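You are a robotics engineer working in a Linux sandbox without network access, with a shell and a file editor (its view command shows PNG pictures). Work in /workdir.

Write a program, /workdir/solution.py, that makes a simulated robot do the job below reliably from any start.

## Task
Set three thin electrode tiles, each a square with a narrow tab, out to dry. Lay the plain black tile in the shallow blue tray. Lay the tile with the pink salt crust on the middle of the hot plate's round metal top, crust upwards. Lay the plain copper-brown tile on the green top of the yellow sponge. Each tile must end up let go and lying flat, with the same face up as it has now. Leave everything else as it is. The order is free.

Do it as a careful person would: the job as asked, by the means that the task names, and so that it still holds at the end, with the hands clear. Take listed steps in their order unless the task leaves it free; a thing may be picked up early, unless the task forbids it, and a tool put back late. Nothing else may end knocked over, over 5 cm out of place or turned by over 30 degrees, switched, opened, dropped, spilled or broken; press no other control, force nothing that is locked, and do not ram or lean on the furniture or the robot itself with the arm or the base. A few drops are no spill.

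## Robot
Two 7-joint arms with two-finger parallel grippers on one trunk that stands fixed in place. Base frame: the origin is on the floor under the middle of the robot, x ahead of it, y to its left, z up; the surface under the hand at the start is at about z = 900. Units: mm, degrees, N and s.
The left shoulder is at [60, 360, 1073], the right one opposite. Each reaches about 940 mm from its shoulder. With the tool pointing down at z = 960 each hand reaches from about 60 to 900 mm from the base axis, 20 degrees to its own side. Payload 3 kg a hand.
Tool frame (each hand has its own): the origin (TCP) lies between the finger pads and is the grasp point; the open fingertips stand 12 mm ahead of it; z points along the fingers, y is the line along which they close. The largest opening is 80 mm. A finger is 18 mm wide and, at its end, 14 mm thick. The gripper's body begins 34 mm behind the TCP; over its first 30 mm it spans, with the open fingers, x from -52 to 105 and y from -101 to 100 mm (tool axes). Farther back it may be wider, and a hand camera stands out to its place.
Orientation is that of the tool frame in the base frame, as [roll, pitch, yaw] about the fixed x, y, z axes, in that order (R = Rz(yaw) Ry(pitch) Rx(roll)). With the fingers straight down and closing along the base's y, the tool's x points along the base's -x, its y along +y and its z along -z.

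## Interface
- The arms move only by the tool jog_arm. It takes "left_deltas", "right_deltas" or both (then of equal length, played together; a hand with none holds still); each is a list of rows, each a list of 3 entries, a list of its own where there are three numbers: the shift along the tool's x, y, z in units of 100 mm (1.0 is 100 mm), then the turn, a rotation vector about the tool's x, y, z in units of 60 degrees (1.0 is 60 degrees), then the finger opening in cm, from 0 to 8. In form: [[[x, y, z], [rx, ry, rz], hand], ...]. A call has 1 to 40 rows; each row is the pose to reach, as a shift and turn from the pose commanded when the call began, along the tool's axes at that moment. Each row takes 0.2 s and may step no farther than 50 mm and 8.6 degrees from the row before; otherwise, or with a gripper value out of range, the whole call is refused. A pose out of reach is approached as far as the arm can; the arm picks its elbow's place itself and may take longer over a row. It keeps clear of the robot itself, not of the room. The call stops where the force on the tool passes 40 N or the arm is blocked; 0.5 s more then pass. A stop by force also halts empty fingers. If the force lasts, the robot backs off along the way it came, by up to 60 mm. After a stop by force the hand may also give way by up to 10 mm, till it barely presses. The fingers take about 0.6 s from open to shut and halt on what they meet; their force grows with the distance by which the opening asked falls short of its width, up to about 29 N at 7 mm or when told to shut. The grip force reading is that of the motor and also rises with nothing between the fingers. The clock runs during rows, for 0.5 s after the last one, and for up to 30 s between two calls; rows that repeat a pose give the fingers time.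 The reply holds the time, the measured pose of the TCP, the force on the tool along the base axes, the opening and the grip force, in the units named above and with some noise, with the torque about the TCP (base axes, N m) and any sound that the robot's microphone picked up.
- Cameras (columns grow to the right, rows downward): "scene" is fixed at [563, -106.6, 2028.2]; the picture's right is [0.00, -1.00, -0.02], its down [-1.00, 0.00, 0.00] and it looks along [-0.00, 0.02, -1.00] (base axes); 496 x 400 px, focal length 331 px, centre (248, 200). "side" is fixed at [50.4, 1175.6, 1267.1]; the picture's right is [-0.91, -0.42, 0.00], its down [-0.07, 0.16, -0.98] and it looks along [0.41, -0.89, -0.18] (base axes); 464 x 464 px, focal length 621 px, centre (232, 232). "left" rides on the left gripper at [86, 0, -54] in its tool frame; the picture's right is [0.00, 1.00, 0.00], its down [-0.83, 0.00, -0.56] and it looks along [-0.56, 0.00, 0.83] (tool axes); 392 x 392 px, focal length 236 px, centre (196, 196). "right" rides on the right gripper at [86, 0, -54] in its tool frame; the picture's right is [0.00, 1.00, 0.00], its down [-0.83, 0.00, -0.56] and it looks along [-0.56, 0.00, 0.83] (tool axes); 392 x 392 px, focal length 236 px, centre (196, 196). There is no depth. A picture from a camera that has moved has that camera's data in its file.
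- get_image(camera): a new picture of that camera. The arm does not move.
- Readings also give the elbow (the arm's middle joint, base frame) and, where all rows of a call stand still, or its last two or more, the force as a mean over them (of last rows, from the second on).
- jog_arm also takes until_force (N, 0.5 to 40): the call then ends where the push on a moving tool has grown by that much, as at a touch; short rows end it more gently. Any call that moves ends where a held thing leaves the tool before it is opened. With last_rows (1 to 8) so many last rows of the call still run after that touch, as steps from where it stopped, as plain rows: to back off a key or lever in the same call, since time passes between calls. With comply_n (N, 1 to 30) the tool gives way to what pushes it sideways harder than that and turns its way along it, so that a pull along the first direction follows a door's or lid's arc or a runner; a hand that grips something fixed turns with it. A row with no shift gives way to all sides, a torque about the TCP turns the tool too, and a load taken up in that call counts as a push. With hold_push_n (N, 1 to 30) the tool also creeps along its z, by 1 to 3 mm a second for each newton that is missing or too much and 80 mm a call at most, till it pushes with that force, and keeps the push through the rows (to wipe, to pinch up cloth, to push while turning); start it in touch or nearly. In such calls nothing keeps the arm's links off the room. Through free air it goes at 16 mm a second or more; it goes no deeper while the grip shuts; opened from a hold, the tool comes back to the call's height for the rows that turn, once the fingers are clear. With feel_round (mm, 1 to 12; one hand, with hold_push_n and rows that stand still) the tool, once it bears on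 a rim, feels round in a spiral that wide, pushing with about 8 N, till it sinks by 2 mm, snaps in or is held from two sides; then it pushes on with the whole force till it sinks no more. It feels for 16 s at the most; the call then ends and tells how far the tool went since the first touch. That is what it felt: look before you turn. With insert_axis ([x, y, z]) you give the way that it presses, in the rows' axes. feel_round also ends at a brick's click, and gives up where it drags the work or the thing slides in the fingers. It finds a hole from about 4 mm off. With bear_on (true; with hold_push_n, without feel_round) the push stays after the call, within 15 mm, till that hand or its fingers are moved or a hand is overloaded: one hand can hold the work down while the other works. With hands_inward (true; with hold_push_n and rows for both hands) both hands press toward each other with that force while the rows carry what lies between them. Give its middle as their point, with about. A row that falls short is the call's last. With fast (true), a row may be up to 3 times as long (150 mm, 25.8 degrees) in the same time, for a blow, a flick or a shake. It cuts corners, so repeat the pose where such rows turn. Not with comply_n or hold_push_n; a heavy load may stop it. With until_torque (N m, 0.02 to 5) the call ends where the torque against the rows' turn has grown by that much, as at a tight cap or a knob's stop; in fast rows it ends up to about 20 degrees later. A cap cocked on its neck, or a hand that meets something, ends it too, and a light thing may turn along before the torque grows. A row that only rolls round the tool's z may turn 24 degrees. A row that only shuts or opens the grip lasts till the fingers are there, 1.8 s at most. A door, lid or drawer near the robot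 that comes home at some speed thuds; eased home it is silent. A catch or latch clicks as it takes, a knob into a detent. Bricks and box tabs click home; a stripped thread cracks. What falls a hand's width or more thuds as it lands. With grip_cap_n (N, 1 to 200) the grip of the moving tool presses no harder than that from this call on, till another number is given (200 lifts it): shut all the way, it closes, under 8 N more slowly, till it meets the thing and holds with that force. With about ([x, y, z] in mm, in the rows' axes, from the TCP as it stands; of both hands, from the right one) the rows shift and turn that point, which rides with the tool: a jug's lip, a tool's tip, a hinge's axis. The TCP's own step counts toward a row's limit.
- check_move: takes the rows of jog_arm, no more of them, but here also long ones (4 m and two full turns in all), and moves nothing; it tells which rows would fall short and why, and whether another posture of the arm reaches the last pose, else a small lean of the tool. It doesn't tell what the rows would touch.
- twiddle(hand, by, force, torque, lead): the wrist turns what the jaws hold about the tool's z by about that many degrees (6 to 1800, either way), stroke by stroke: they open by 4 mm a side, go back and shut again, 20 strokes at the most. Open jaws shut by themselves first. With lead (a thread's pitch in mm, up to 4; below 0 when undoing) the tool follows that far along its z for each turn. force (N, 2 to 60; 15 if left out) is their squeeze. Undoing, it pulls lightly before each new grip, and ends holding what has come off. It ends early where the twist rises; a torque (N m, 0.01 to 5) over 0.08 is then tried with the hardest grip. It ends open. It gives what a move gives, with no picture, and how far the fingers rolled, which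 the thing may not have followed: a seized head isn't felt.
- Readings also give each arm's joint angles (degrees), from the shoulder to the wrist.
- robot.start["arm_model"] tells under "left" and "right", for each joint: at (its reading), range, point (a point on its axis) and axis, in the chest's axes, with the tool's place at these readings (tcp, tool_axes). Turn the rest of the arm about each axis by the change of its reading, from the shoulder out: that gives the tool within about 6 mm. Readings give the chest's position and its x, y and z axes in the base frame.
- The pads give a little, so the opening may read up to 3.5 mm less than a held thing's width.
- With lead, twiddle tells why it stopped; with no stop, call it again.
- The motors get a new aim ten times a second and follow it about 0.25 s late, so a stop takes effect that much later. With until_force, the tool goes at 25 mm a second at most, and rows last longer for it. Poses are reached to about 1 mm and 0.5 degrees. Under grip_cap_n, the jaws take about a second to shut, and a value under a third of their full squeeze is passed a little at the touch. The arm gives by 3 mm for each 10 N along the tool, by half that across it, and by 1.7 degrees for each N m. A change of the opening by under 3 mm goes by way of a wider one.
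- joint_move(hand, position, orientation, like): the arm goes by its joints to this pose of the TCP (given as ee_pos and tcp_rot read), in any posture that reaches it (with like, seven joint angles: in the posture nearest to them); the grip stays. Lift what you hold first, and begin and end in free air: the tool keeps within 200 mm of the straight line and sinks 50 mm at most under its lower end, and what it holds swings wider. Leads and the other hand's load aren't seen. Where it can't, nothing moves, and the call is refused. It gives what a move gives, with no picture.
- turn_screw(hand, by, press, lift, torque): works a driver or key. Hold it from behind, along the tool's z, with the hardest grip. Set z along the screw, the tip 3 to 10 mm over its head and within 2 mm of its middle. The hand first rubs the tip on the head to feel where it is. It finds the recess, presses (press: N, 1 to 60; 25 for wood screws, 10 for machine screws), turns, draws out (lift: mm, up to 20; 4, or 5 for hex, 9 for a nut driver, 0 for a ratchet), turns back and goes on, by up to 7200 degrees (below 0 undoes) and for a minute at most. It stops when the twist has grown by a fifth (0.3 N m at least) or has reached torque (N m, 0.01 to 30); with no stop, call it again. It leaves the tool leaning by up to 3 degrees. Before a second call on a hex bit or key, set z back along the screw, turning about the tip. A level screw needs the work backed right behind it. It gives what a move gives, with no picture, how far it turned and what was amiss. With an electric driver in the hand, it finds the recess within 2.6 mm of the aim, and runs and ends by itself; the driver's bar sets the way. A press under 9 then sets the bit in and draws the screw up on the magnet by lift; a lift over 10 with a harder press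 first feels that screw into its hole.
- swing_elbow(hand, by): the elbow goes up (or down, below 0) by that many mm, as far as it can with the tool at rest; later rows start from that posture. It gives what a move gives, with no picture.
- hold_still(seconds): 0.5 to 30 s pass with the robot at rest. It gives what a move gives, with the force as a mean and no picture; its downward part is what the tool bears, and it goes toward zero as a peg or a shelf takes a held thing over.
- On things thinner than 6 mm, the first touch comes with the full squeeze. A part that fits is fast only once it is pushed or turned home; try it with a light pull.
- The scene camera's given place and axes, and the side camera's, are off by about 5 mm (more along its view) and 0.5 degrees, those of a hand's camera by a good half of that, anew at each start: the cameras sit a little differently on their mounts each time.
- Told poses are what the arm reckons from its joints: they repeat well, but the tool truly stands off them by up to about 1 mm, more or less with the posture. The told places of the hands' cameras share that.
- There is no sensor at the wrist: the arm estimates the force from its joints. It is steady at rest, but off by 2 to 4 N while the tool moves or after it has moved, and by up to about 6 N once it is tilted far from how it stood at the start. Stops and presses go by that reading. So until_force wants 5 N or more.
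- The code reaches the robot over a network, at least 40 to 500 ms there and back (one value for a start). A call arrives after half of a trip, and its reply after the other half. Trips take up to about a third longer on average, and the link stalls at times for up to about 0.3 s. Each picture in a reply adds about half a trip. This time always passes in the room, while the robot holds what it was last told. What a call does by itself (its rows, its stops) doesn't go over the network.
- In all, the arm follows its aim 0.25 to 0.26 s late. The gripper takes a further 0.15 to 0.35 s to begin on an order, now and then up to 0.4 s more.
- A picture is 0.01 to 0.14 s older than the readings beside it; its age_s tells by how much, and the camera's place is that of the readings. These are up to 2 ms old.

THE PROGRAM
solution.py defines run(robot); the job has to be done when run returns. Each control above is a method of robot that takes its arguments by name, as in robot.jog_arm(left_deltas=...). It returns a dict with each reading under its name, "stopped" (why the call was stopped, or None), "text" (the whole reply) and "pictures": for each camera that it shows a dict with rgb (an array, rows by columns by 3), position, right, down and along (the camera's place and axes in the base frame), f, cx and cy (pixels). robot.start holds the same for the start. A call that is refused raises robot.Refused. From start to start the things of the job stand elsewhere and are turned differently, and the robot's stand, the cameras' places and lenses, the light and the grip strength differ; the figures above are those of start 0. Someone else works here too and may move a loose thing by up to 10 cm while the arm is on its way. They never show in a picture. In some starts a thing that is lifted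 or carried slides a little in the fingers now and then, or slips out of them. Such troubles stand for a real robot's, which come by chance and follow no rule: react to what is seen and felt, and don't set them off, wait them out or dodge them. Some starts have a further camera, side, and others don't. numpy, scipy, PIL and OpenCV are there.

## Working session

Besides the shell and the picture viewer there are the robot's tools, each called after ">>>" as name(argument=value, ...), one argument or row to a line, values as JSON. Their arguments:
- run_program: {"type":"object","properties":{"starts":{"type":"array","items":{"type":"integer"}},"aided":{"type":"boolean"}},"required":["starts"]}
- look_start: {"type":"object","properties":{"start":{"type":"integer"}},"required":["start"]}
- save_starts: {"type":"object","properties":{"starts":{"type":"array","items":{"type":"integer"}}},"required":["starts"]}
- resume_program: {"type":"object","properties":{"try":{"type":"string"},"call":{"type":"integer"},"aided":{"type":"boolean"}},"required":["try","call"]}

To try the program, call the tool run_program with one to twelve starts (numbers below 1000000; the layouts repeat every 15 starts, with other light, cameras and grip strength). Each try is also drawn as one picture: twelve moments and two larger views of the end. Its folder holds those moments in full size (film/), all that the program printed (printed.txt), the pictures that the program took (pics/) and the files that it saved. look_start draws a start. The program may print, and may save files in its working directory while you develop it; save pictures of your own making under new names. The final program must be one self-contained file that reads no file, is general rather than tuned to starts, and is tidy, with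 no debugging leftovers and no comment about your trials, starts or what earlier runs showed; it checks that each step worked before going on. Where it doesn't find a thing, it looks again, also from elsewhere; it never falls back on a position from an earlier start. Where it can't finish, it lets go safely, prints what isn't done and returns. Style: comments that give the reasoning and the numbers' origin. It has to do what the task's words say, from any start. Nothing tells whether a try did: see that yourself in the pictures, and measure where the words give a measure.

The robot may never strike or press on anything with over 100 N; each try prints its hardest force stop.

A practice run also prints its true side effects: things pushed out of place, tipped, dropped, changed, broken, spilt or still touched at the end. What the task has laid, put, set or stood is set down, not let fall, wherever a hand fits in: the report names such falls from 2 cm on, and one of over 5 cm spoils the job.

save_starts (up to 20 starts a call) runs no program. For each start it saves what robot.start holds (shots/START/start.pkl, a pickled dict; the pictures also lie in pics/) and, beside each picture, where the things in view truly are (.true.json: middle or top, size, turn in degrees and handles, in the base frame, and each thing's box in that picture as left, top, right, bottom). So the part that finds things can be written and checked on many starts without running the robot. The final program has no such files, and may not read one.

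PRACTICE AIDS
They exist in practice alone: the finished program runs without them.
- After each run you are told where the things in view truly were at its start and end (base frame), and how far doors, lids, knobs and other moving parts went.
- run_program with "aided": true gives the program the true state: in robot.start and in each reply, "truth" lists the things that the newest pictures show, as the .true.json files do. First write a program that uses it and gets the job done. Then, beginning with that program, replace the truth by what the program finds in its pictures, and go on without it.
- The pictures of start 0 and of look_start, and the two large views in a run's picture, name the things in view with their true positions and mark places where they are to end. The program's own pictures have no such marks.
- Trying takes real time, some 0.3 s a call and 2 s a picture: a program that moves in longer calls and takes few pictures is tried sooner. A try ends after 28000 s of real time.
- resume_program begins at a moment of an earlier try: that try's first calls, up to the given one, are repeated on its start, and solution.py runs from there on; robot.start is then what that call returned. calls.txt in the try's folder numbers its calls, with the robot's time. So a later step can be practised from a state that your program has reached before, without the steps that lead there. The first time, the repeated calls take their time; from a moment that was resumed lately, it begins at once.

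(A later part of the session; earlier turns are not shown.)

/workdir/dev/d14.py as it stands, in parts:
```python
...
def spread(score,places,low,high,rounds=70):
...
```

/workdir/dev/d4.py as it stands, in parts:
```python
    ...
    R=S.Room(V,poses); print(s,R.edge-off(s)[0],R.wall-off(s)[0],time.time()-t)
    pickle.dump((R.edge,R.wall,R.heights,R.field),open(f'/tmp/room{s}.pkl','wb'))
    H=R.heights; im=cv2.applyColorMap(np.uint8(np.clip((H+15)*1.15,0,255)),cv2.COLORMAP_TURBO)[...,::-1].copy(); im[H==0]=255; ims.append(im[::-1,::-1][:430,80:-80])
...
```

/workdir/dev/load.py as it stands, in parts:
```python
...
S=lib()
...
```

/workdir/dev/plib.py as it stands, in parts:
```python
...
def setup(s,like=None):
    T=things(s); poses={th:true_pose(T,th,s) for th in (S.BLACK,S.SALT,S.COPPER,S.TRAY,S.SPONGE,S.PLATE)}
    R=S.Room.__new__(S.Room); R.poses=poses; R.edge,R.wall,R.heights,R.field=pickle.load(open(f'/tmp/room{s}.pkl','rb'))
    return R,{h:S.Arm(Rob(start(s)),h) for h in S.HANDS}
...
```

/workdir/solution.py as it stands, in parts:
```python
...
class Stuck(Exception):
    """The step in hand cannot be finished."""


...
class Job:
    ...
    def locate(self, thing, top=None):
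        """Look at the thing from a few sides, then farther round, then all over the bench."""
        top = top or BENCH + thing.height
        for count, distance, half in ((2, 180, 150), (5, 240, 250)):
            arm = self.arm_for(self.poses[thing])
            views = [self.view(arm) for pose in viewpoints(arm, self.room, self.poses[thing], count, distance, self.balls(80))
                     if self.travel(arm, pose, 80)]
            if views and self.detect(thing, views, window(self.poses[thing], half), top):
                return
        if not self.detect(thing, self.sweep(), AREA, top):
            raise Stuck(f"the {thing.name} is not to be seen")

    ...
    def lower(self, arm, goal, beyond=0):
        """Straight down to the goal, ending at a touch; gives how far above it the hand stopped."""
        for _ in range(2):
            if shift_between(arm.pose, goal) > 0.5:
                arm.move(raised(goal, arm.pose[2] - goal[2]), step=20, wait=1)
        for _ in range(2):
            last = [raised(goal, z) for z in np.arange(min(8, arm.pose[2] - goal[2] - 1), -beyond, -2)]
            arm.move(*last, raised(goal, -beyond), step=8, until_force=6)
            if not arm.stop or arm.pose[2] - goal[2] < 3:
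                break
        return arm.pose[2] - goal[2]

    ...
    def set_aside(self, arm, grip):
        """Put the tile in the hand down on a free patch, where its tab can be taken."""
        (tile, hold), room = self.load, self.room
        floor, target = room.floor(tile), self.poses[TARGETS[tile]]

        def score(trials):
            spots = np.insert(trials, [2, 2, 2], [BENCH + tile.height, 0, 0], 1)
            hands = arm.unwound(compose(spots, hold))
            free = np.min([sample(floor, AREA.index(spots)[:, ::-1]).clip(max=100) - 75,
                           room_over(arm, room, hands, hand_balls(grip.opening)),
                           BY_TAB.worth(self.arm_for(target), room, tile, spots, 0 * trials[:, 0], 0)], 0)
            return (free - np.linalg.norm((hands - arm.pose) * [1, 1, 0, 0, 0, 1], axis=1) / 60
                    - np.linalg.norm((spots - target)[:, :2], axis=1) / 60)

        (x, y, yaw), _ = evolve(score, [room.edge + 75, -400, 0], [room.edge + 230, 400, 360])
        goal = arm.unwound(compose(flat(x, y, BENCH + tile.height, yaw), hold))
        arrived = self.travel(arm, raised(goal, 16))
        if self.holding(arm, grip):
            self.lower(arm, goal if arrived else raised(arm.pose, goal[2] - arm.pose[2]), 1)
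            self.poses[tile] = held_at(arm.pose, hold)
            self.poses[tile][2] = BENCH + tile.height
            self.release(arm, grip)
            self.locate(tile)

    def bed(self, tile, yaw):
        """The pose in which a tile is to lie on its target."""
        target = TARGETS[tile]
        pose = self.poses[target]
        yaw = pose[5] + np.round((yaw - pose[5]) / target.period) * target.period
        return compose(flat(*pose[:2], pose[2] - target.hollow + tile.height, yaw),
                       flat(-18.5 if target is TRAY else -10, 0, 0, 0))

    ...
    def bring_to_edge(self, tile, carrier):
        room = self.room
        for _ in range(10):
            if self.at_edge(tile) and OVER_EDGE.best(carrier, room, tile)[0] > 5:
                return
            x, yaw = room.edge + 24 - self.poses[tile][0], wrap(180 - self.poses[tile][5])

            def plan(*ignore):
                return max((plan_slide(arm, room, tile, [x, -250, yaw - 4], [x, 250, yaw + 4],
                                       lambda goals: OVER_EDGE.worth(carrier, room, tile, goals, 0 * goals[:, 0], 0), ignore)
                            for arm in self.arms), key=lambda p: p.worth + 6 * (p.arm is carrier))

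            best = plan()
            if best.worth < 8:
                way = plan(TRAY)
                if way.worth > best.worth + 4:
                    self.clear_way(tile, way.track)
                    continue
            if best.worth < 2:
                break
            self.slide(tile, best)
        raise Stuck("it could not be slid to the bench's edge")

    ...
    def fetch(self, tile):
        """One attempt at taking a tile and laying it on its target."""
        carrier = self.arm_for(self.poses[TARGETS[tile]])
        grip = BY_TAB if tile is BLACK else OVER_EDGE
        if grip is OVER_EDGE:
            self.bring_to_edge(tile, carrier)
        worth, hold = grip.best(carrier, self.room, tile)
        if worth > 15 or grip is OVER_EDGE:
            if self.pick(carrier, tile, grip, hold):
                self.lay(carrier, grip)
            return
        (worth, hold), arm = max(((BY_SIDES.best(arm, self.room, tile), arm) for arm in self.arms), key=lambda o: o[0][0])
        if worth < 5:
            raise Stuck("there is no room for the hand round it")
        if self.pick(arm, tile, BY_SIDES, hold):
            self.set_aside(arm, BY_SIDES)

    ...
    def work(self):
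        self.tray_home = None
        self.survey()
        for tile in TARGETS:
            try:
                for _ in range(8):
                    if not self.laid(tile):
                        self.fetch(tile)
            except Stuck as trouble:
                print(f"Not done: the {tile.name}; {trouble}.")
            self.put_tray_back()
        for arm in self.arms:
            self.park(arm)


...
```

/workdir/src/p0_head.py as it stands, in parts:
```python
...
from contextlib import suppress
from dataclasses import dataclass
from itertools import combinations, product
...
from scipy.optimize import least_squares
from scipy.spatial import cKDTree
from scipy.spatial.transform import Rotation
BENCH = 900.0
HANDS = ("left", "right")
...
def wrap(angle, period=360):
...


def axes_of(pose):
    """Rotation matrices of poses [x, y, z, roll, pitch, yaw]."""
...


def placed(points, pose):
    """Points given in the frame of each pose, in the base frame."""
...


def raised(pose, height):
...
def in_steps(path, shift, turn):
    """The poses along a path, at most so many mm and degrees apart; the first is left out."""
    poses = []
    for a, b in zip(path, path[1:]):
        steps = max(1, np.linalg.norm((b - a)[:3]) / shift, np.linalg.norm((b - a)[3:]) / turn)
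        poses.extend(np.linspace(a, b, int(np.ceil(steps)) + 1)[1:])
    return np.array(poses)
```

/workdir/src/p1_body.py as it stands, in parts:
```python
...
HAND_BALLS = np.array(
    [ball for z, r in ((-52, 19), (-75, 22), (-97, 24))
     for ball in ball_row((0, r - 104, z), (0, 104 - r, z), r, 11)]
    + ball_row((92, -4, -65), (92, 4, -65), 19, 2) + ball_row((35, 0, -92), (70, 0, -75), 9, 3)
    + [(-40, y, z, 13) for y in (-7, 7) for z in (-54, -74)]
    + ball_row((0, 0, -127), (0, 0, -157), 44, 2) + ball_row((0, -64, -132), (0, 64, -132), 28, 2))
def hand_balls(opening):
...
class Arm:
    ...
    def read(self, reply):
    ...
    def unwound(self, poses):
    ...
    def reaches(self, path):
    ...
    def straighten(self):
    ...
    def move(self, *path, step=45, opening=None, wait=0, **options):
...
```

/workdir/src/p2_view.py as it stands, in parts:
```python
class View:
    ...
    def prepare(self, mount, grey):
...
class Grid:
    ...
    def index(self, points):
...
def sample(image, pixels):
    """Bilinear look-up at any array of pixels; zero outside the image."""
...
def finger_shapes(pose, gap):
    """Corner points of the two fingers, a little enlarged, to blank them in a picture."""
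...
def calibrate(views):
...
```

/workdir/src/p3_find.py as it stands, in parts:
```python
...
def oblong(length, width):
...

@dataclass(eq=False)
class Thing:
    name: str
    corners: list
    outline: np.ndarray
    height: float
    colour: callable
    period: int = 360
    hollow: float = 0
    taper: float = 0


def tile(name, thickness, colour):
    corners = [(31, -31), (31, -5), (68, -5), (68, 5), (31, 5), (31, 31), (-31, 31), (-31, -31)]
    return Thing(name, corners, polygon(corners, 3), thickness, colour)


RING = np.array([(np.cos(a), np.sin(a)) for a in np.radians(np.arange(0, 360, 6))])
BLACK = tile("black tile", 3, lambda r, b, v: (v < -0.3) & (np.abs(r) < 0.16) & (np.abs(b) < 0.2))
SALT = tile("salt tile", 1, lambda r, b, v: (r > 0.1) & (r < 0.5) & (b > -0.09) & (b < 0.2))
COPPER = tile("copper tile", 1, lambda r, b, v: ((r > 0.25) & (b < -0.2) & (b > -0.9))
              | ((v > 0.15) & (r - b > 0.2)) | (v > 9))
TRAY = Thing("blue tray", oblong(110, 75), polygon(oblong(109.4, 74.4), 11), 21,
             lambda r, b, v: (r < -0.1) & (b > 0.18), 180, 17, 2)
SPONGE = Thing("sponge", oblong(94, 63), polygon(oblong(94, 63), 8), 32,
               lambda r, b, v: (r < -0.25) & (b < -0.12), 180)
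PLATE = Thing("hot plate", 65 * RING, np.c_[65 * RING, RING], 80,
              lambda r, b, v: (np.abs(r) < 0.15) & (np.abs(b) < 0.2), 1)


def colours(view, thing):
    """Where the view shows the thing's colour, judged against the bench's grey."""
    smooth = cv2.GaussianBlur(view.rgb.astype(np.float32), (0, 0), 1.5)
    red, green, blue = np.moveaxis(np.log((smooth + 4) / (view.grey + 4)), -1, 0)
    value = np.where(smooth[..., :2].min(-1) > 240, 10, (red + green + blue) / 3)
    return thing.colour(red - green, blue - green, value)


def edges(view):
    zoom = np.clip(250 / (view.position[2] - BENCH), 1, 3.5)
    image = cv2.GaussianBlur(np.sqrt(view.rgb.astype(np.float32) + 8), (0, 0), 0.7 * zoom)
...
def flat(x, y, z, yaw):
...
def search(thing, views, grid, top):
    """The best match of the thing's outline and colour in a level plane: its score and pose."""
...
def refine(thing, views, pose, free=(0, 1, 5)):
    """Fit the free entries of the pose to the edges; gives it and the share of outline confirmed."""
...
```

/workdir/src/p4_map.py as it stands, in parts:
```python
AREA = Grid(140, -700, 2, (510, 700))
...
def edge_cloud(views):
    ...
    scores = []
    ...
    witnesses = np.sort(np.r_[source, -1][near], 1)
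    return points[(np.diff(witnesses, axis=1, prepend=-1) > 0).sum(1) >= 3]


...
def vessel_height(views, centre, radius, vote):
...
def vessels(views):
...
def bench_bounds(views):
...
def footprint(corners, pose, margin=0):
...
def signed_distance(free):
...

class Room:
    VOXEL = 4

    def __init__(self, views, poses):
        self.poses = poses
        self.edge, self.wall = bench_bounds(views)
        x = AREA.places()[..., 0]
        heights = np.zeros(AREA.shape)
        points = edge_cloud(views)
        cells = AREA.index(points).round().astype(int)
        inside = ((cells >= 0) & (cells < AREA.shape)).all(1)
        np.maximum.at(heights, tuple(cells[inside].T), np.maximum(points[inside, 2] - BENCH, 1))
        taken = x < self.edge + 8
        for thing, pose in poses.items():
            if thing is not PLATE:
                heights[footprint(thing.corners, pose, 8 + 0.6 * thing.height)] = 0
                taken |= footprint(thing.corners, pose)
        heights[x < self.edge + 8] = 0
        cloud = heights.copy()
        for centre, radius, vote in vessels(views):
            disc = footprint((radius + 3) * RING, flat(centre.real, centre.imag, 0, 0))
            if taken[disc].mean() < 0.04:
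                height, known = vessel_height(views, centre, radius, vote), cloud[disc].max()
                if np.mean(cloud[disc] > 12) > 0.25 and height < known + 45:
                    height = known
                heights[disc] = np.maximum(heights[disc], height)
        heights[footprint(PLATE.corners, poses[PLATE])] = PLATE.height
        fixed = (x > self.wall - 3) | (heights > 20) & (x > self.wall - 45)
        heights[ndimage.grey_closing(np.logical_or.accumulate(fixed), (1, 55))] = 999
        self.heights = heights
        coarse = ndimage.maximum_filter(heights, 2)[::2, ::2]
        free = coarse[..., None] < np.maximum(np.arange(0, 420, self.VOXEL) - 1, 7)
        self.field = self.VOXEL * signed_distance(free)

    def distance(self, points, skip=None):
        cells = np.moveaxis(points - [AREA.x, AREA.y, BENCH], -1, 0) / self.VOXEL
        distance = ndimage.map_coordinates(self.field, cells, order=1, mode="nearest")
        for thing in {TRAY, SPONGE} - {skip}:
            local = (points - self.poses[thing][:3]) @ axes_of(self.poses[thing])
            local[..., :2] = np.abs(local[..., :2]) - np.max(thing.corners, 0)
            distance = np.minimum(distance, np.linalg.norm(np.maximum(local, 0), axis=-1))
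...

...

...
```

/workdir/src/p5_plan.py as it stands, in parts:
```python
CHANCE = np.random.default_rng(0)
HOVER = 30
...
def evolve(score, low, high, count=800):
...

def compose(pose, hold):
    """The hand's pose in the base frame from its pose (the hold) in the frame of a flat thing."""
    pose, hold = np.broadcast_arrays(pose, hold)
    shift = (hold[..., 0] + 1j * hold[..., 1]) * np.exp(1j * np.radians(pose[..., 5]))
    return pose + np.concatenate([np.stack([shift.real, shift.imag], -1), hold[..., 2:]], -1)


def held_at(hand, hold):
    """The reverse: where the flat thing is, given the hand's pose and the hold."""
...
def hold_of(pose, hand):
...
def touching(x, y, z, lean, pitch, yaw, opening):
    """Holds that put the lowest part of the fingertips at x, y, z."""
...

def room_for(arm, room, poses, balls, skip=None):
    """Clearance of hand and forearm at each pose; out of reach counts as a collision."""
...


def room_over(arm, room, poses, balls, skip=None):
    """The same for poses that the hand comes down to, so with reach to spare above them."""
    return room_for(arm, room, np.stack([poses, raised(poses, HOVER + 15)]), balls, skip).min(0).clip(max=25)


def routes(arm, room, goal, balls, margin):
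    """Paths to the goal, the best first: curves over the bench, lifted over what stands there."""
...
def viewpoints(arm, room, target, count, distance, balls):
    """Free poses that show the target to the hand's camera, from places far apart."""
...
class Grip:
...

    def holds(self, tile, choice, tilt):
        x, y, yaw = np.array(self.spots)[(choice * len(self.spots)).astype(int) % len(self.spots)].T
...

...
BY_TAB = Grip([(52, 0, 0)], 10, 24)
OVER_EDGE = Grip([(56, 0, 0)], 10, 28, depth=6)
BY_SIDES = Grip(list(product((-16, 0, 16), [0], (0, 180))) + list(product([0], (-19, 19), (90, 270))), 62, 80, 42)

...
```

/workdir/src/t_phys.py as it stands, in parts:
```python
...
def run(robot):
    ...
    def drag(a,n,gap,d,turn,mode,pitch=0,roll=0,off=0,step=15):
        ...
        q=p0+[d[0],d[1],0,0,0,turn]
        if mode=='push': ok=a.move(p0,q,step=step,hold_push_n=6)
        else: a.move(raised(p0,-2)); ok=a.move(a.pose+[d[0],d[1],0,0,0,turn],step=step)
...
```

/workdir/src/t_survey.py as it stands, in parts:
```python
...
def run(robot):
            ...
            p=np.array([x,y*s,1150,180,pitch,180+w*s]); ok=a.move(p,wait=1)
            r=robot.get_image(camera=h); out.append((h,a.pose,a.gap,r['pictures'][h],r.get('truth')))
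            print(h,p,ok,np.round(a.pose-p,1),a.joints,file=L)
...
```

```bash
cd /workdir/src; cp -r /workdir/src /workdir/src_v1; python - <<'E'
import re
s=open('p0_head.py').read()
s=s.replace("from scipy.spatial import cKDTree","from scipy.sparse.csgraph import dijkstra\nfrom scipy.spatial import cKDTree")
s=s.replace("""        steps = max(1, np.linalg.norm((b - a)[:3]) / shift, np.linalg.norm((b - a)[3:]) / turn)
""","""        roll, pitch, yaw = np.abs(b - a)[3:]
        # Roll and yaw add up where the tool is pitched.
        steps = max(1, np.linalg.norm((b - a)[:3]) / shift, np.hypot(roll + yaw, pitch) / turn)
""")
open('p0_head.py','w').write(s)

s=open('p4_map.py').read()
s=s.replace("""    return points[(np.diff(witnesses, axis=1, prepend=-1) > 0).sum(1) >= 3]
""","""    points = points[(np.diff(witnesses, axis=1, prepend=-1) > 0).sum(1) >= 3]
    crowded = cKDTree(points).query_ball_point(points, 12, return_length=True) >= 20
    return points[crowded]
""")
a=s.index("class Room:")
s=s[:a]+'''class Room:
    """What stands on the bench: a map of heights, and the things whose poses are kept track of."""
    VOXEL = 4

    def __init__(self, views, poses):
        self.poses = poses
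        self.vessels = {}
        self.bumps = np.full((1, 6), 9999.0)
        self.edge, self.wall = bench_bounds(views)
        x = AREA.places()[..., 0]
        heights = np.zeros(AREA.shape)
        points = edge_cloud(views)
        cells = AREA.index(points).round().astype(int)
        inside = ((cells >= 0) & (cells < AREA.shape)).all(1)
        np.maximum.at(heights, tuple(cells[inside].T), np.maximum(points[inside, 2] - BENCH, 1))
        taken = x < self.edge + 8
        for thing, pose in poses.items():
            if thing is not PLATE:
                heights[footprint(thing.corners, pose, 8 + 0.6 * thing.height)] = 0
                taken |= footprint(thing.corners, pose)
        heights[x < self.edge + 8] = 0
        cloud = heights.copy()
        for centre, radius, vote in vessels(views):
            disc = footprint((radius + 3) * RING, flat(centre.real, centre.imag, 0, 0))
            if taken[disc].mean() < 0.04:
                height, known = vessel_height(views, centre, radius, vote), cloud[disc].max()
                top_seen = np.sum(cloud[disc] > known - 8) > 1.5 * radius or np.mean(cloud[disc] > 12) > 0.25
                if top_seen and -25 < height - known < 45 or radius < 16 and vote < 0.32:
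                    height = known
                heights[disc] = np.maximum(heights[disc], height)
                if 18 < radius < 30 and 55 < height < 100:
                    self.vessels[round_thing("beaker", radius + 3, height, hollow=26)] = flat(centre.real, centre.imag, BENCH + height, 0)
        if PLATE in poses:
            heights[footprint(PLATE.corners, poses[PLATE])] = PLATE.height
        fixed = (x > self.wall - 3) | (heights > 20) & (x > self.wall - 45)
        heights[ndimage.grey_closing(np.logical_or.accumulate(fixed), (1, 55))] = 999
        self.set_heights(heights)

    def set_heights(self, heights):
        coarse = ndimage.maximum_filter(heights, 2)[::2, ::2]
        free = coarse[..., None] < np.maximum(np.arange(0, 420, self.VOXEL) - 1, 7)
        self.heights, self.field = heights, self.VOXEL * signed_distance(free)

    def without(self, vessel):
        room = copy(self)
        room.set_heights(self.heights * ~footprint(vessel.corners, self.vessels[vessel], 16))
        return room

    def distance(self, points, skip=()):
        cells = np.moveaxis(points - [AREA.x, AREA.y, BENCH], -1, 0) / self.VOXEL
        distance = ndimage.map_coordinates(self.field, cells, order=1, mode="nearest")
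        for thing in self.poses.keys() - {*TILES, PLATE, *skip}:
            half = np.max(thing.corners, 0)
            rounding = half[0] * (thing.period == 1)
            local = (points - self.poses[thing][:3]) @ axes_of(self.poses[thing])
            beside = np.linalg.norm(np.maximum(np.abs(local[..., :2]) - half + rounding, 0), axis=-1) - rounding
            distance = np.minimum(distance, np.hypot(beside.clip(0), local[..., 2].clip(0)))
        return distance

    def clearance(self, poses, balls, skip=()):
        centres = placed(balls, poses)
        body = len(HAND_BALLS)
        over_bench = (centres[..., :body, 2] - balls[:body, 3]).min(-1) - BENCH
        return np.minimum((self.distance(centres, skip) - balls[:, 3]).min(-1), over_bench + 5)

    def floor(self, *skip):
        heights = self.heights.copy()
        for thing, pose in self.poses.items():
            if thing not in skip:
                heights[footprint(thing.corners, pose)] = 99
        return np.minimum(AREA.cell * signed_distance(heights < 7), AREA.cell * signed_distance(heights == 0) + 9)
'''
open('p4_map.py','w').write(s)
s=open('p0_head.py').read().replace("from dataclasses","from copy import copy\nfrom dataclasses"); open('p0_head.py','w').write(s)

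s=open('p3_find.py').read()
s=s.replace('''RING = np.array([(np.cos(a), np.sin(a)) for a in np.radians(np.arange(0, 360, 6))])
''','''def round_thing(name, radius, height, colour=None, hollow=0):
    return Thing(name, radius * RING, np.c_[radius * RING, RING], height, colour, 1, hollow)


RING = np.array([(np.cos(a), np.sin(a)) for a in np.radians(np.arange(0, 360, 6))])
''').replace('''PLATE = Thing("hot plate", 65 * RING, np.c_[65 * RING, RING], 80,
              lambda r, b, v: (np.abs(r) < 0.15) & (np.abs(b) < 0.2), 1)
''','''PLATE = round_thing("hot plate", 65, 80, lambda r, b, v: (np.abs(r) < 0.15) & (np.abs(b) < 0.2))
TARGETS = {COPPER: SPONGE, SALT: PLATE, BLACK: TRAY}
TILES = tuple(TARGETS)
''')
open('p3_find.py','w').write(s)

s=open('p5_plan.py').read()
s=s.replace("skip=None","skip=()")
s=s.replace('''def compose(pose, hold):
    """The hand's pose in the base frame from its pose (the hold) in the frame of a flat thing."""
    pose, hold = np.broadcast_arrays(pose, hold)
    shift = (hold[..., 0] + 1j * hold[..., 1]) * np.exp(1j * np.radians(pose[..., 5]))
    return pose + np.concatenate([np.stack([shift.real, shift.imag], -1), hold[..., 2:]], -1)
''','''def spread(score, places, low, high, rounds):
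    """The best score at each of many places; each place also tries what suits its neighbours."""
    low, high, count = np.array(low, float), np.array(high, float), len(places)
    neighbours = cKDTree(places).query(places, range(1, min(count, 13) + 1))[1]
    best, values = np.zeros((count, len(low))), np.full(count, -np.inf)
    for i in range(rounds):
        trials = CHANCE.uniform(low, high, best.shape)
        if i > 12 and i % 8:
            steps = CHANCE.normal(0, 0.25 * 0.03 ** (i / rounds), best.shape) * (CHANCE.random(best.shape) < 0.5)
            trials = np.clip(best[CHANCE.permuted(neighbours, axis=1)[:, 0]] + steps * (high - low), low, high)
        scores = score(trials)
        better = scores > values
        best[better], values[better] = trials[better], scores[better]
    return values


def compose(pose, hold):
    """The hand's pose in the base frame from its pose (the hold) in the frame of a thing."""
    place = placed(hold[..., None, :], pose)[..., 0, :]
    return np.concatenate([place, pose[..., 3:] * [0, 0, 1] + hold[..., 3:]], -1)
''')
s=s.replace('''    return room_for(arm, room, np.stack([poses, raised(poses, HOVER + 15)]), balls, skip).min(0).clip(max=25)
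''','''    free = room_for(arm, room, np.stack([poses, raised(poses, HOVER + 15)]), balls, skip).min(0)
    novelty = np.linalg.norm(poses[..., None, :] - room.bumps, axis=-1).min(-1) - 20
    return np.minimum(free, novelty).clip(max=25)
''')
s=s.replace('''BY_SIDES = Grip(''','''TAB_ASLANT = Grip([(52, 0, 0), (52, 0, 180)], 10, 24, 42)
TAB_IN_AIR = Grip([(56, 0, 0), (56, 0, 180)], 10, 28, 42, depth=6)
BY_SIDES = Grip(''')
a=s.index("@dataclass\nclass Slide")
s=s[:a]+'''@dataclass
class Slide:
    worth: float
    arm: Arm
    track: np.ndarray
    hold: np.ndarray
    opening: float


def rim_room(floor, thing, poses):
    """The distance from a thing's rim, at each pose, to the nearest thing that it could run into."""
    return sample(floor, AREA.index(placed(thing.outline[::2] * [1, 1, 0, 0], poses))[..., ::-1]).min(-1)


def plan_slide(arm, room, thing, low, high, worth, ignore=(), opening=30):
    start, skip = room.poses[thing], (thing, *ignore)
    floor, balls = room.floor(*skip), hand_balls(opening)
    share = np.linspace(0, 1, 13)[:, None]

    def unpack(trials):
        goal = start + np.insert(trials[:, :3], [2, 2, 2], 0, 1)
        track = start + share * (goal - start)[:, None]
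        track[..., :2] += 6.75 * share * (1 - share) * (np.c_[1 - share, share] @ trials[:, 3:7].reshape(-1, 2, 2))
        return track, touching(0, 0, -thing.hollow, 0, 0, trials[:, 7] - start[5], opening)

    def score(trials):
        track, hold = unpack(trials)
        rim = rim_room(floor, thing, track)
        rim += np.maximum(0, 10 - rim[:, :1]) * (1 - share.T) ** 4
        length = np.linalg.norm(np.diff(track[..., :2], axis=1), axis=-1).sum(1)
        hands = compose(track, hold[:, None])
        terms = np.c_[rim.min(1) + 4, 3 * (track[:, 1:, 0].min(1) - room.edge - 14),
                      worth(track[:, -1], *trials[:, 8:].T), room.clearance(hands, balls, skip).min(1),
                      room_over(arm, room, hands[:, ::12], balls, skip)].clip(max=25)
        effort = length / 100 + np.abs(trials[:, 2]) / 100
        return 0.9 * terms.min(1) + 0.1 * terms.mean(1) - effort + 3

    middle = 180 - 70 * arm.side
    limits = np.full(4, 80)
    best, value = evolve(score, [*low[:3], *-limits, middle - 160, *low[3:]],
                         [*high[:3], *limits, middle + 160, *high[3:]], 1500)
    track, hold = unpack(best[None])
    return Slide(value, arm, track[0], hold[0], opening)


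FINGER_PRESS = [-23, -23, -30, -45, -160], [23, 23, 30, 45, 160]


def finger_press(arm, start, trials):
    """Holds with one fingertip of the open hand on the tile; the lean keeps the other one clear."""
    x, y, lean, pitch, yaw = trials.T
    return touching(x, y, 0, lean + np.copysign(6, lean), pitch, 180 - 70 * arm.side + yaw - start[5], 80)


def toll(clearance):
    """What a millimetre of the way costs at this clearance."""
    return 1 + 200 * np.exp(-clearance / 4)


@dataclass
class Way:
    cost: float
    track: np.ndarray
    clearance: np.ndarray


def way_out(arms, room, tile):
    """The roomiest way along which a hemmed-in tile can be dragged to where it can be gripped."""
    start = room.poses[tile]
    places = start + np.pad(15 * np.moveaxis(np.mgrid[-16:17, -16:17], 0, -1), ((0, 0), (0, 0), (0, 4)))
    rim = np.minimum(rim_room(room.floor(tile), tile, places), places[..., 0] - room.edge - 30)
    patches = ndimage.label(rim > min(-2, rim[16, 16] - 2))[0]
    places, rim = places[patches == patches[16, 16]], rim[patches == patches[16, 16]]
    press = np.max([spread(lambda t: room_over(arm, room, compose(places, finger_press(arm, start, t)), hand_balls(80)),
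                           places, *FINGER_PRESS, 100) for arm in arms], 0)
    grips = np.max([spread(lambda t: grip.worth(arm, room, tile, places, *t.T), places, [0, -1], [1, 1], 50)
                    for arm in arms for grip in (BY_SIDES, TAB_ASLANT)], 0)
    steps = np.linalg.norm(places[:, None] - places, axis=-1)
    first = np.linalg.norm(places - start, axis=1).argmin()
    costs, before = dijkstra(steps * (steps < 22) * toll(np.minimum(press, rim + 10)), indices=first, return_predecessors=True)
    costs += 150 * toll(grips)
    way = [costs.argmin()]
    while way[0] != first:
        way.insert(0, before[way[0]])
    return Way(costs.min(), places[way], press[way])


def plan_drag(arms, room, way):
    """As much of the way as the hand can go without changing its attitude."""
    def plan(arm, track):
        def score(trials):
            hands = compose(track, finger_press(arm, track[0], trials)[:, None])
            return np.minimum(room_over(arm, room, hands[:, [0, -1]], hand_balls(80)).min(1),
                              room_for(arm, room, hands, hand_balls(80)).min(1))

        best, value = evolve(score, *FINGER_PRESS, 1500)
        return Slide(value, arm, track, finger_press(arm, track[0], best), 80)

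    count = len(way.track)
    while True:
        best = max((plan(arm, way.track[:count]) for arm in arms), key=lambda p: p.worth)
        if count == 2 or best.worth > min(14, 0.7 * way.clearance[:count].min()):
            return best
        count = max(2, 2 * count // 3)
'''
open('p5_plan.py','w').write(s)
E
cat > p6_job.py <<'E'


class Stuck(Exception):
    """The step in hand cannot be finished."""


class Dropped(Exception):
    """The tile has left the fingers."""


@dataclass
class Load:
    tile: Thing
    grip: Grip
    hold: np.ndarray    # the hand's pose in the tile's frame
    rim: np.ndarray     # points round the tile in the tool's frame


STATIONS = ([(300, y, -30, 0) for y in (450, 320, 190, 60)]
            + [(420, y, -25, turn) for y, turn in ((60, 70), (190, -70), (320, 70), (450, -70))]
            + [(540, y, -12, 0) for y in (450, 320, 190, 60)]
            + [(650, y, 0, -35) for y in (40, 170, 300, 430)]
            + [(650, y, -10, 35) for y in (370, 240, 110, -20)])
THINGS = (*TILES, *TARGETS.values())


def window(pose, half):
    return Grid(pose[0] - half, pose[1] - half, 2, (half, half))


def shift_between(a, b, period=360):
    return np.linalg.norm(a[:2] - b[:2]) + 0.7 * abs(wrap(a[5] - b[5], period))


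def tilt_of(pose):
    return np.hypot(*pose[3:5])


class Job:
    def __init__(self, robot):
        self.robot = robot
        self.arms = [Arm(robot, hand) for hand in HANDS]
        self.poses = {}
        self.room = None
        self.load = None
        self.tray_home = None
        self.vessel_slide = None

    # Seeing

    def picture(self, arm):
        hidden = finger_shapes(arm.pose, arm.gap)
        if self.load:
            square = np.pad(oblong(70, 70), ((0, 0), (0, 1)))
            hidden.append(placed(square, held_at(arm.pose, self.load.hold)))
        return View(self.robot.get_image(camera=arm.hand)["pictures"][arm.hand], hidden)

    def view(self, arm):
        view = self.picture(arm)
        view.prepare(arm.mount, arm.grey)
        return view

    def sweep(self, offset=0):
        views = []
        for arm in self.arms:
            self.take_turn(arm)
            self.clear_off(arm)
            own = []
            for x, y, pitch, turn in STATIONS:
                arm.move(np.array([x - offset, (y + offset) * arm.side, BENCH + 250, 180, pitch, 180 + turn * arm.side]),
                         wait=1, opening=80)
                own.append(self.picture(arm))
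            arm.mount = calibrate(own)
            arm.grey = np.median(np.concatenate([v.rgb[v.clear > 0][::50] for v in own]), 0)
            for view in own:
                view.prepare(arm.mount, arm.grey)
            views += own
        return views

    def views_round(self, place, count, distance):
        arm = self.arm_for(place)
        return [self.view(arm) for pose in viewpoints(arm, self.room, place, count, distance, hand_balls(80))
                if self.travel(arm, pose, 80)]

    def survey(self):
        views = []
        for offset in (0, 50):
            views += self.sweep(offset)
            for thing in THINGS:
                pose = None if thing in self.poses else find(thing, views, AREA, [BENCH + thing.height])
                if pose is not None:
                    self.poses[thing] = pose
            if len(self.poses) == len(THINGS):
                break
        self.room = Room(views, self.poses)
        if BLACK in self.poses:
            self.room = Room(views + self.views_round(self.poses[BLACK] + [40, 0, 40, 0, 0, 0], 10, 200), self.poses)

    def look(self, arm, thing, within, least=0.2):
        """One picture from where the hand is; true if it shows the thing about where it should be."""
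        expected = self.poses[thing]
        pose = find(thing, [self.view(arm)], window(expected, 130), [expected[2]], least)
        if pose is None or shift_between(pose, expected, thing.period) > within:
            return False
        self.poses[thing] = pose
        return True

    def locate(self, thing):
        """Look for the thing from a few sides, then from farther round, then all over the bench."""
        expected = self.poses[thing]
        likely = {expected[2], BENCH + thing.height}
        anywhere = BENCH + thing.height + np.arange(0, 101, 4) if thing in TILES else likely
        for count, distance, half, tops in ((3, 180, 150, likely), (6, 240, 220, anywhere)):
            pose = find(thing, self.views_round(expected, count, distance), window(expected, half), tops)
            if pose is not None:
                break
        else:
            pose = find(thing, self.sweep(), AREA, likely)
        if pose is None:
            raise Stuck(f"the {thing.name} is not to be seen")
        self.poses[thing] = pose

    # Moving

    def arm_for(self, pose):
        return self.arms[int(pose[1] < -20)]

    def balls(self, opening):
        if not self.load:
            return hand_balls(opening)
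        return np.r_[hand_balls(opening), np.pad(self.load.rim, ((0, 0), (0, 1)), constant_values=2)]

    def clear_off(self, arm):
        if arm.pose[2] < BENCH + 200 and self.room:
            self.park(arm)

    def park(self, arm):
        rest = np.array([330, 520 * arm.side, BENCH + 250, 180, 0, 180])
        if np.abs(arm.pose - rest).max() > 10 and not (self.room and self.go(arm, rest)):
            arm.move(raised(arm.pose, max(0, rest[2] - arm.pose[2])), rest)
        arm.straighten()

    def take_turn(self, arm):
        self.park(self.arms[1 - self.arms.index(arm)])

    def go(self, arm, goal):
        for path in routes(arm, self.room, goal, self.balls(arm.gap), 15 if self.load else 50)[:6]:
            if arm.reaches(path):
                arrived = arm.move(*path, step=25 if self.load else 45, wait=1)
                self.check_hold(arm)
                return arrived
        return False

    def travel(self, arm, goal, opening=None):
        self.take_turn(arm)
        if opening is not None and opening != arm.opening:
            arm.move(arm.pose, opening=opening, grip_cap_n=200)
        if self.go(arm, goal):
            return True
        if not self.load:
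            self.park(arm)
        return self.go(arm, goal)

    def lower(self, arm, goal, beyond=0):
        """Straight down to the goal, ending at a touch; gives how far above it the hand stopped."""
        goal = np.r_[goal[:5], arm.pose[5] + wrap(goal[5] - arm.pose[5])]
        for _ in range(2):
            if shift_between(arm.pose, goal) > 0.5:
                arm.move(raised(goal, arm.pose[2] - goal[2]), step=20, wait=1)
                self.check_hold(arm)
        for _ in range(2):
            last = [raised(goal, z) for z in np.arange(min(8, arm.pose[2] - goal[2] - 1), -beyond, -2)]
            arm.move(*last, raised(goal, -beyond), step=8, until_force=6)
            self.check_hold(arm)
            if not arm.stop or arm.pose[2] - goal[2] < 3:
                break
        if arm.pose[2] - goal[2] > 8:
            self.room.bumps = np.r_[self.room.bumps, [goal]]
        return arm.pose[2] - goal[2]

    def rise(self, arm, height=HOVER):
        arm.move(raised(arm.pose, height), step=12, wait=1)
        self.check_hold(arm)

    def hover(self, arm, thing, goal, opening):
        """Go over a thing and look; true if it still lies where the move was planned for."""
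        planned, above = self.poses[thing], raised(goal, HOVER + thing.hollow)
        if not self.travel(arm, above, opening):
            self.room.bumps = np.r_[self.room.bumps, [goal]]
            return False
        if tilt_of(planned) or self.look(arm, thing, 6):
            return True
        self.locate(thing)
        return shift_between(planned, self.poses[thing], thing.period) < 6 and self.travel(arm, above, opening)

    # Sliding

    def slide(self, thing, plan):
        arm = plan.arm
        if not self.hover(arm, thing, compose(plan.track[0], plan.hold), plan.opening):
            return
        start = self.poses[thing]
        if abs(self.lower(arm, compose(start, plan.hold), 5)) < 4:
            push = {"hold_push_n": 10}
            if plan.opening == 80:
                push = {}
                arm.move(raised(arm.pose, -2))
            track = in_steps(plan.track, 15, 5)
            for part in np.array_split(track, int(np.ceil(len(track) / 9))):
                hands = compose(part, plan.hold)
                hands[:, 2] = arm.pose[2]
                moved = arm.move(*hands, **push)
                self.poses[thing] = held_at(arm.pose, plan.hold) * [1, 1, 0, 1, 1, 1] + [0, 0, start[2], 0, 0, 0]
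                if not moved or push and not self.look(arm, thing, 15, 0.05):
                    break
        self.rise(arm, HOVER + thing.hollow)
        if not self.look(arm, thing, 30):
            self.locate(thing)

    def at_edge(self, tile):
        x, yaw = self.poses[tile][[0, 5]]
        return 15 < x - self.room.edge < 31 and abs(wrap(yaw - 180)) < 14

    def bring_to_edge(self, tile, carrier):
        room = self.room
        for _ in range(12):
            if self.at_edge(tile) and OVER_EDGE.best(carrier, room, tile)[0] > 5:
                return
            x, yaw = room.edge + 24 - self.poses[tile][0], wrap(180 - self.poses[tile][5])

            def plan(*ignore):
                return max((plan_slide(arm, room, tile, [x, -250, yaw - 4], [x, 250, yaw + 4],
                                       lambda goals: OVER_EDGE.worth(carrier, room, tile, goals, 0 * goals[:, 0], 0), ignore)
                            for arm in self.arms), key=lambda p: p.worth + 6 * (p.arm is carrier))

            best = plan()
            if best.worth < 8 and TRAY in self.poses:
                way = plan(TRAY)
                if way.worth > best.worth + 4:
                    self.move_tray_off(tile, way.track)
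                    continue
            if best.worth < 2:
                break
            self.slide(tile, best)
        raise Stuck("it could not be slid to the bench's edge")

    def move_tray_off(self, tile, track):
        way = cKDTree(placed(tile.outline * [1, 1, 0, 0], track)[..., :2].reshape(-1, 2))

        def off_the_way(goals):
            return way.query(placed(TRAY.outline[::3] * [1, 1, 0, 0], goals)[..., :2])[0].min(1) - 5

        plan = plan_slide(self.arm_for(self.poses[TRAY]), self.room, TRAY, [-160, -160, -20], [160, 160, 20], off_the_way)
        if plan.worth > 0 and self.hover(plan.arm, TRAY, compose(plan.track[0], plan.hold), plan.opening):
            self.tray_home = self.poses[TRAY] if self.tray_home is None else self.tray_home
            self.slide(TRAY, plan)

    def put_tray_back(self):
        for _ in range(4):
            if self.tray_home is None or shift_between(self.tray_home, self.poses[TRAY], 180) < 8:
                self.tray_home = None
                return
            way = (self.tray_home - self.poses[TRAY])[[0, 1, 5]]
            way[2] = wrap(way[2], 180)
            plan = plan_slide(self.arm_for(self.poses[TRAY]), self.room, TRAY, way, way, lambda goals: np.full(len(goals), 25))
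            if plan.worth > 0:
                self.slide(TRAY, plan)

    def shift_vessel(self, vessel, plan):
        """Take a vessel by its sides and move it along the track, all but touching the bench."""
        arm, goal = plan.arm, compose(plan.track[0], plan.hold)
        if not self.travel(arm, raised(goal, HOVER + vessel.hollow), 80):
            return False
        moved = False
        if self.lower(arm, goal) < 3:
            arm.move(arm.pose, opening=0, grip_cap_n=5, wait=8)
            if abs(arm.gap - 2 * np.max(vessel.corners)) < 14:
                arm.move(arm.pose, grip_cap_n=15, wait=2)
                moved = arm.move(*raised(compose(plan.track, plan.hold), 1), step=10, wait=1)
                arm.move(raised(arm.pose, -1))
                self.poses[vessel] = held_at(arm.pose, plan.hold)
            arm.move(arm.pose, opening=80, wait=3)
        self.rise(arm, HOVER + vessel.hollow)
        return moved

    def move_vessel_off(self, tile, way):
        """Move a small vessel aside if that opens a much roomier way for the tile."""
        near = [v for v, pose in self.room.vessels.items() if np.linalg.norm((pose - way.track[0])[:2]) < 190]
        for vessel in near:
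            room = self.room.without(vessel)
            better = way_out(self.arms, room, tile)
            if better.cost > way.cost / 2:
                continue
            self.room, self.poses[vessel] = room, room.vessels[vessel]
            track = cKDTree(better.track[:, :2])
            plan = max((plan_slide(arm, room, vessel, [-250, -250, 0], [250, 250, 0],
                                   lambda goals: (track.query(goals[:, :2])[0] - 70) / 5, opening=80)
                        for arm in self.arms), key=lambda p: p.worth)
            self.vessel_slide = vessel, plan
            return plan.worth > 3 and self.shift_vessel(vessel, plan)
        return False

    def put_vessel_back(self):
        vessel, plan = self.vessel_slide
        for _ in range(3):
            stands = np.linalg.norm((plan.track - self.poses[vessel])[:, :2], axis=1)
            if stands[0] > 10:
                track = np.r_[[self.poses[vessel]], plan.track[:max(1, stands.argmin())][::-1]]
                self.shift_vessel(vessel, Slide(0, plan.arm, track, plan.hold, 80))

    # Carrying

    def check_hold(self, arm):
        """Raises Dropped where the hand should hold a tile and its opening shows that it doesn't."""
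        if self.load and not (self.load.grip.fits(arm.gap) and "left the tool" not in (arm.stop or "")):
            load, self.load = self.load, None
            self.poses[load.tile] = held_at(arm.pose, load.hold) * [1, 1, 0, 1, 1, 1]
            self.poses[load.tile][2] = BENCH + load.tile.height
            arm.move(arm.pose, opening=load.grip.opening, wait=2)
            self.rise(arm, 40)
            raise Dropped

    def pick(self, arm, tile, grip, hold):
        goal = arm.unwound(compose(self.poses[tile], hold))
        wide = self.room.clearance(raised(goal, HOVER), hand_balls(80)) > 10
        if not self.hover(arm, tile, goal, 80 if wide else grip.opening):
            return False
        arm.move(arm.pose, opening=grip.opening)
        pose = self.poses[tile]
        allowance = 2.5 + grip.depth * (grip is TAB_IN_AIR)
        if self.lower(arm, compose(pose, hold), 0 if grip.depth else 4) < allowance:
            arm.move(arm.pose, opening=0, grip_cap_n=5, wait=6)
            arm.move(arm.pose, grip_cap_n=200, wait=2)
            if grip.fits(arm.gap):
                rim = placed(tile.outline[::4] * [1, 1, 0, 0], pose)
                self.load = Load(tile, grip, hold_of(pose, arm.pose), (rim - arm.pose[:3]) @ axes_of(arm.pose))
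                self.rise(arm, 16 + grip.depth)
                return True
            arm.move(arm.pose, opening=grip.opening)
        self.rise(arm)
        self.locate(tile)
        return False

    def laying(self, arm, beds):
        """The hand's poses at which its fingertips stand 1 mm over what the tile is to lie on."""
        hold = self.load.hold.copy()
        hold[2] = touching(0, 0, 1 - self.load.tile.height, 0, hold[4], 0, 0)[2]
        return arm.unwound(compose(beds, hold))

    def release(self, arm, bed):
        load, self.load = self.load, None
        arm.move(arm.pose, opening=load.grip.opening, wait=2)
        self.rise(arm, 40)
        self.poses[load.tile] = bed
        self.locate(load.tile)

    def set_aside(self, arm):
        """Put the tile in the hand down on a free patch, where its tab can be taken."""
        tile, room = self.load.tile, self.room
        floor, target = room.floor(tile), self.poses[TARGETS[tile]]

        def score(trials):
            spots = np.insert(trials, [2, 2, 2], [BENCH + tile.height, 0, 0], 1)
            hands = self.laying(arm, spots)
            free = np.min([sample(floor, AREA.index(spots)[:, ::-1]).clip(max=100) - 75,
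                           room_over(arm, room, hands, hand_balls(self.load.grip.opening)),
                           BY_TAB.worth(self.arm_for(target), room, tile, spots, 0 * trials[:, 0], 0)], 0)
            return (free - np.linalg.norm((hands - arm.pose) * [1, 1, 0, 0, 0, 1], axis=1) / 60
                    - np.linalg.norm((spots - target)[:, :2], axis=1) / 60)

        for _ in range(4):
            (x, y, yaw), _ = evolve(score, [room.edge + 75, -400, 0], [room.edge + 230, 400, 360])
            spot = flat(x, y, BENCH + tile.height, yaw)
            goal = self.laying(arm, spot)
            droop = max(0, BENCH - placed(self.load.rim, goal)[:, 2].min())
            if self.travel(arm, raised(goal, 15 + droop)):
                break
            self.rise(arm, 25)
        else:
            goal = raised(arm.pose, goal[2] - arm.pose[2])
        self.lower(arm, goal)
        self.release(arm, held_at(arm.pose, self.load.hold) * [1, 1, 0, 1, 1, 1] + [0, 0, spot[2], 0, 0, 0])

    def bed(self, tile, yaw):
        """The pose in which a tile is to lie on its target."""
        target = TARGETS[tile]
        pose = self.poses[target]
        yaw = pose[5] + np.round((yaw - pose[5]) / target.period) * target.period
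        return compose(flat(*pose[:2], pose[2] - target.hollow + tile.height, yaw),
                       flat(-18.5 if target is TRAY else -10, 0, 0, 0))

    def lay(self, arm):
        tile = self.load.tile
        target = TARGETS[tile]
        above = 13 + target.hollow
        for distance in (50, 110, 0):
            beds = np.array([self.bed(tile, yaw) for yaw in range(0, 360, 15)])
            hands = self.laying(arm, beds)
            lookouts = raised(hands + compose(beds * [0, 0, 0, 0, 0, 1], flat(-distance, 0, 0, 0)) * [1, 1, 0, 0, 0, 0], above)
            worth = np.minimum(room_over(arm, self.room, hands, HAND_BALLS, [target]),
                               2 * room_for(arm, self.room, lookouts, self.balls(10)))
            best = np.argmax(worth - np.abs(hands[:, 5] - arm.pose[5]) / 20)
            if self.travel(arm, lookouts[best]) and self.look(arm, target, 30):
                bed = self.bed(tile, beds[best, 5])
                if self.lower(arm, self.laying(arm, bed)) < 3:
                    return self.release(arm, bed)
                self.rise(arm, above)
        self.set_aside(arm)
        self.locate(target)

    # The job

    def best_grip(self, tile, *grips):
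        return max(((*grip.best(arm, self.room, tile), arm, grip) for arm in self.arms for grip in grips),
                   key=lambda option: option[0])

    def free_up(self, tile):
        """One step towards getting a hemmed-in tile out; false where it had best be gripped as it lies."""
        way = way_out(self.arms, self.room, tile)
        if way.cost > 5000 and not self.vessel_slide and self.move_vessel_off(tile, way):
            return True
        if len(way.track) > 1:
            plan = plan_drag(self.arms, self.room, way)
            if plan.worth > -2:
                self.slide(tile, plan)
                return True
        return False

    def fetch(self, tile):
        """One step towards having the tile on its target."""
        carrier, pose = self.arm_for(self.poses[TARGETS[tile]]), self.poses[tile]
        perched = tilt_of(pose) or pose[2] > BENCH + tile.height + 3
        if not perched:
            grip = BY_TAB if tile is BLACK else OVER_EDGE
            if grip is OVER_EDGE:
                self.bring_to_edge(tile, carrier)
            worth, hold = grip.best(carrier, self.room, tile)
            if worth > 15 or grip is OVER_EDGE:
                if self.pick(carrier, tile, grip, hold):
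                    self.lay(carrier)
                return
        worth, hold, arm, grip = self.best_grip(tile, *([TAB_IN_AIR] if perched else [BY_SIDES, TAB_ASLANT]))
        if worth < 10 and not perched and self.free_up(tile):
            return
        if worth < -2:
            raise Stuck("there is no room for the hand round it")
        if self.pick(arm, tile, grip, hold):
            self.set_aside(arm)

    def laid(self, tile):
        pose = self.poses[tile]
        bed = self.bed(tile, pose[5])
        return not tilt_of(pose) and abs(pose[2] - bed[2]) < 3 and np.linalg.norm(pose[:2] - bed[:2]) < 12

    def settle(self, tile):
        for _ in range(16):
            if self.laid(tile):
                return
            try:
                self.fetch(tile)
            except Dropped:
                self.locate(tile)
        raise Stuck("it took too many attempts")

    def work(self):
        self.survey()
        for tile in TARGETS:
            try:
                self.settle(tile)
            except Stuck as trouble:
                print(f"Not done: the {tile.name}; {trouble}.")
            self.put_tray_back()
        if self.vessel_slide:
            self.put_vessel_back()
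        for arm in self.arms:
            self.park(arm)


def run(robot):
    Job(robot).work()
E
python - <<'E'
s=open('/workdir/src/p5_plan.py').read()
s=s.replace('''    def holds(self, tile''','''    def fits(self, gap):
        return -5 < gap - self.width < 2

    def holds(self, tile''')
open('/workdir/src/p5_plan.py','w').write(s)
s=open('/workdir/src/p3_find.py').read()
s+='''

def find(thing, views, grid, tops, least=0.3):
    """The thing's pose, its top lying in one of these levels; None where the views don't show it."""
    if not views:
        return None
    score, pose = max((search(thing, views, grid, top) for top in tops), key=lambda match: match[0])
    if score < least:
        return None
    pose, share = refine(thing, views, pose)
    if thing in TILES and 1 < len(views) < 10:
        loose, loose_share = refine(thing, views, pose, range(6))
        if loose_share > share + 0.08 and (np.hypot(*loose[3:5]) > 6 or abs(loose[2] - pose[2]) > 3):
            pose, share = loose, loose_share
            pose[3:5] *= np.hypot(*pose[3:5]) > 6
    return pose if share > 0.5 else None
'''
open('/workdir/src/p3_find.py','w').write(s)
E
cd /workdir/dev; python - <<'E'
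import re
s=open('d4.py').read()
s=s.replace("pickle.dump((R.edge,R.wall,R.heights,R.field)","pickle.dump((R.edge,R.wall,R.heights,R.field,[(t.corners[0,0],t.height,p) for t,p in R.vessels.items()])")
open('d4.py','w').write(s)
s=open('plib.py').read()
s=s.replace("R.edge,R.wall,R.heights,R.field=pickle.load(open(f'/tmp/room{s}.pkl','rb'))","R.edge,R.wall,R.heights,R.field,v=pickle.load(open(f'/tmp/room{s}.pkl','rb')); R.vessels={S.round_thing('beaker',r,h,hollow=26):p for r,h,p in v}")
s=s.replace("R.poses=poses;","R.poses=poses; R.bumps=np.full((1,6),9999.);")
open('plib.py','w').write(s)
E
python d4.py 1 6 0 & python d4.py 14 7 11; wait; python maps.py 1 6 14 7
```

```text
1 354.0 1110.0 22.701974391937256
6 354.0 1110.0 21.951500177383423
0 354.0 1110.0 21.970332384109497
14 354.0 1108.0 22.438584566116333
7 354.0 1110.0 22.11344838142395
11 354.0 1110.0 22.257539749145508
```

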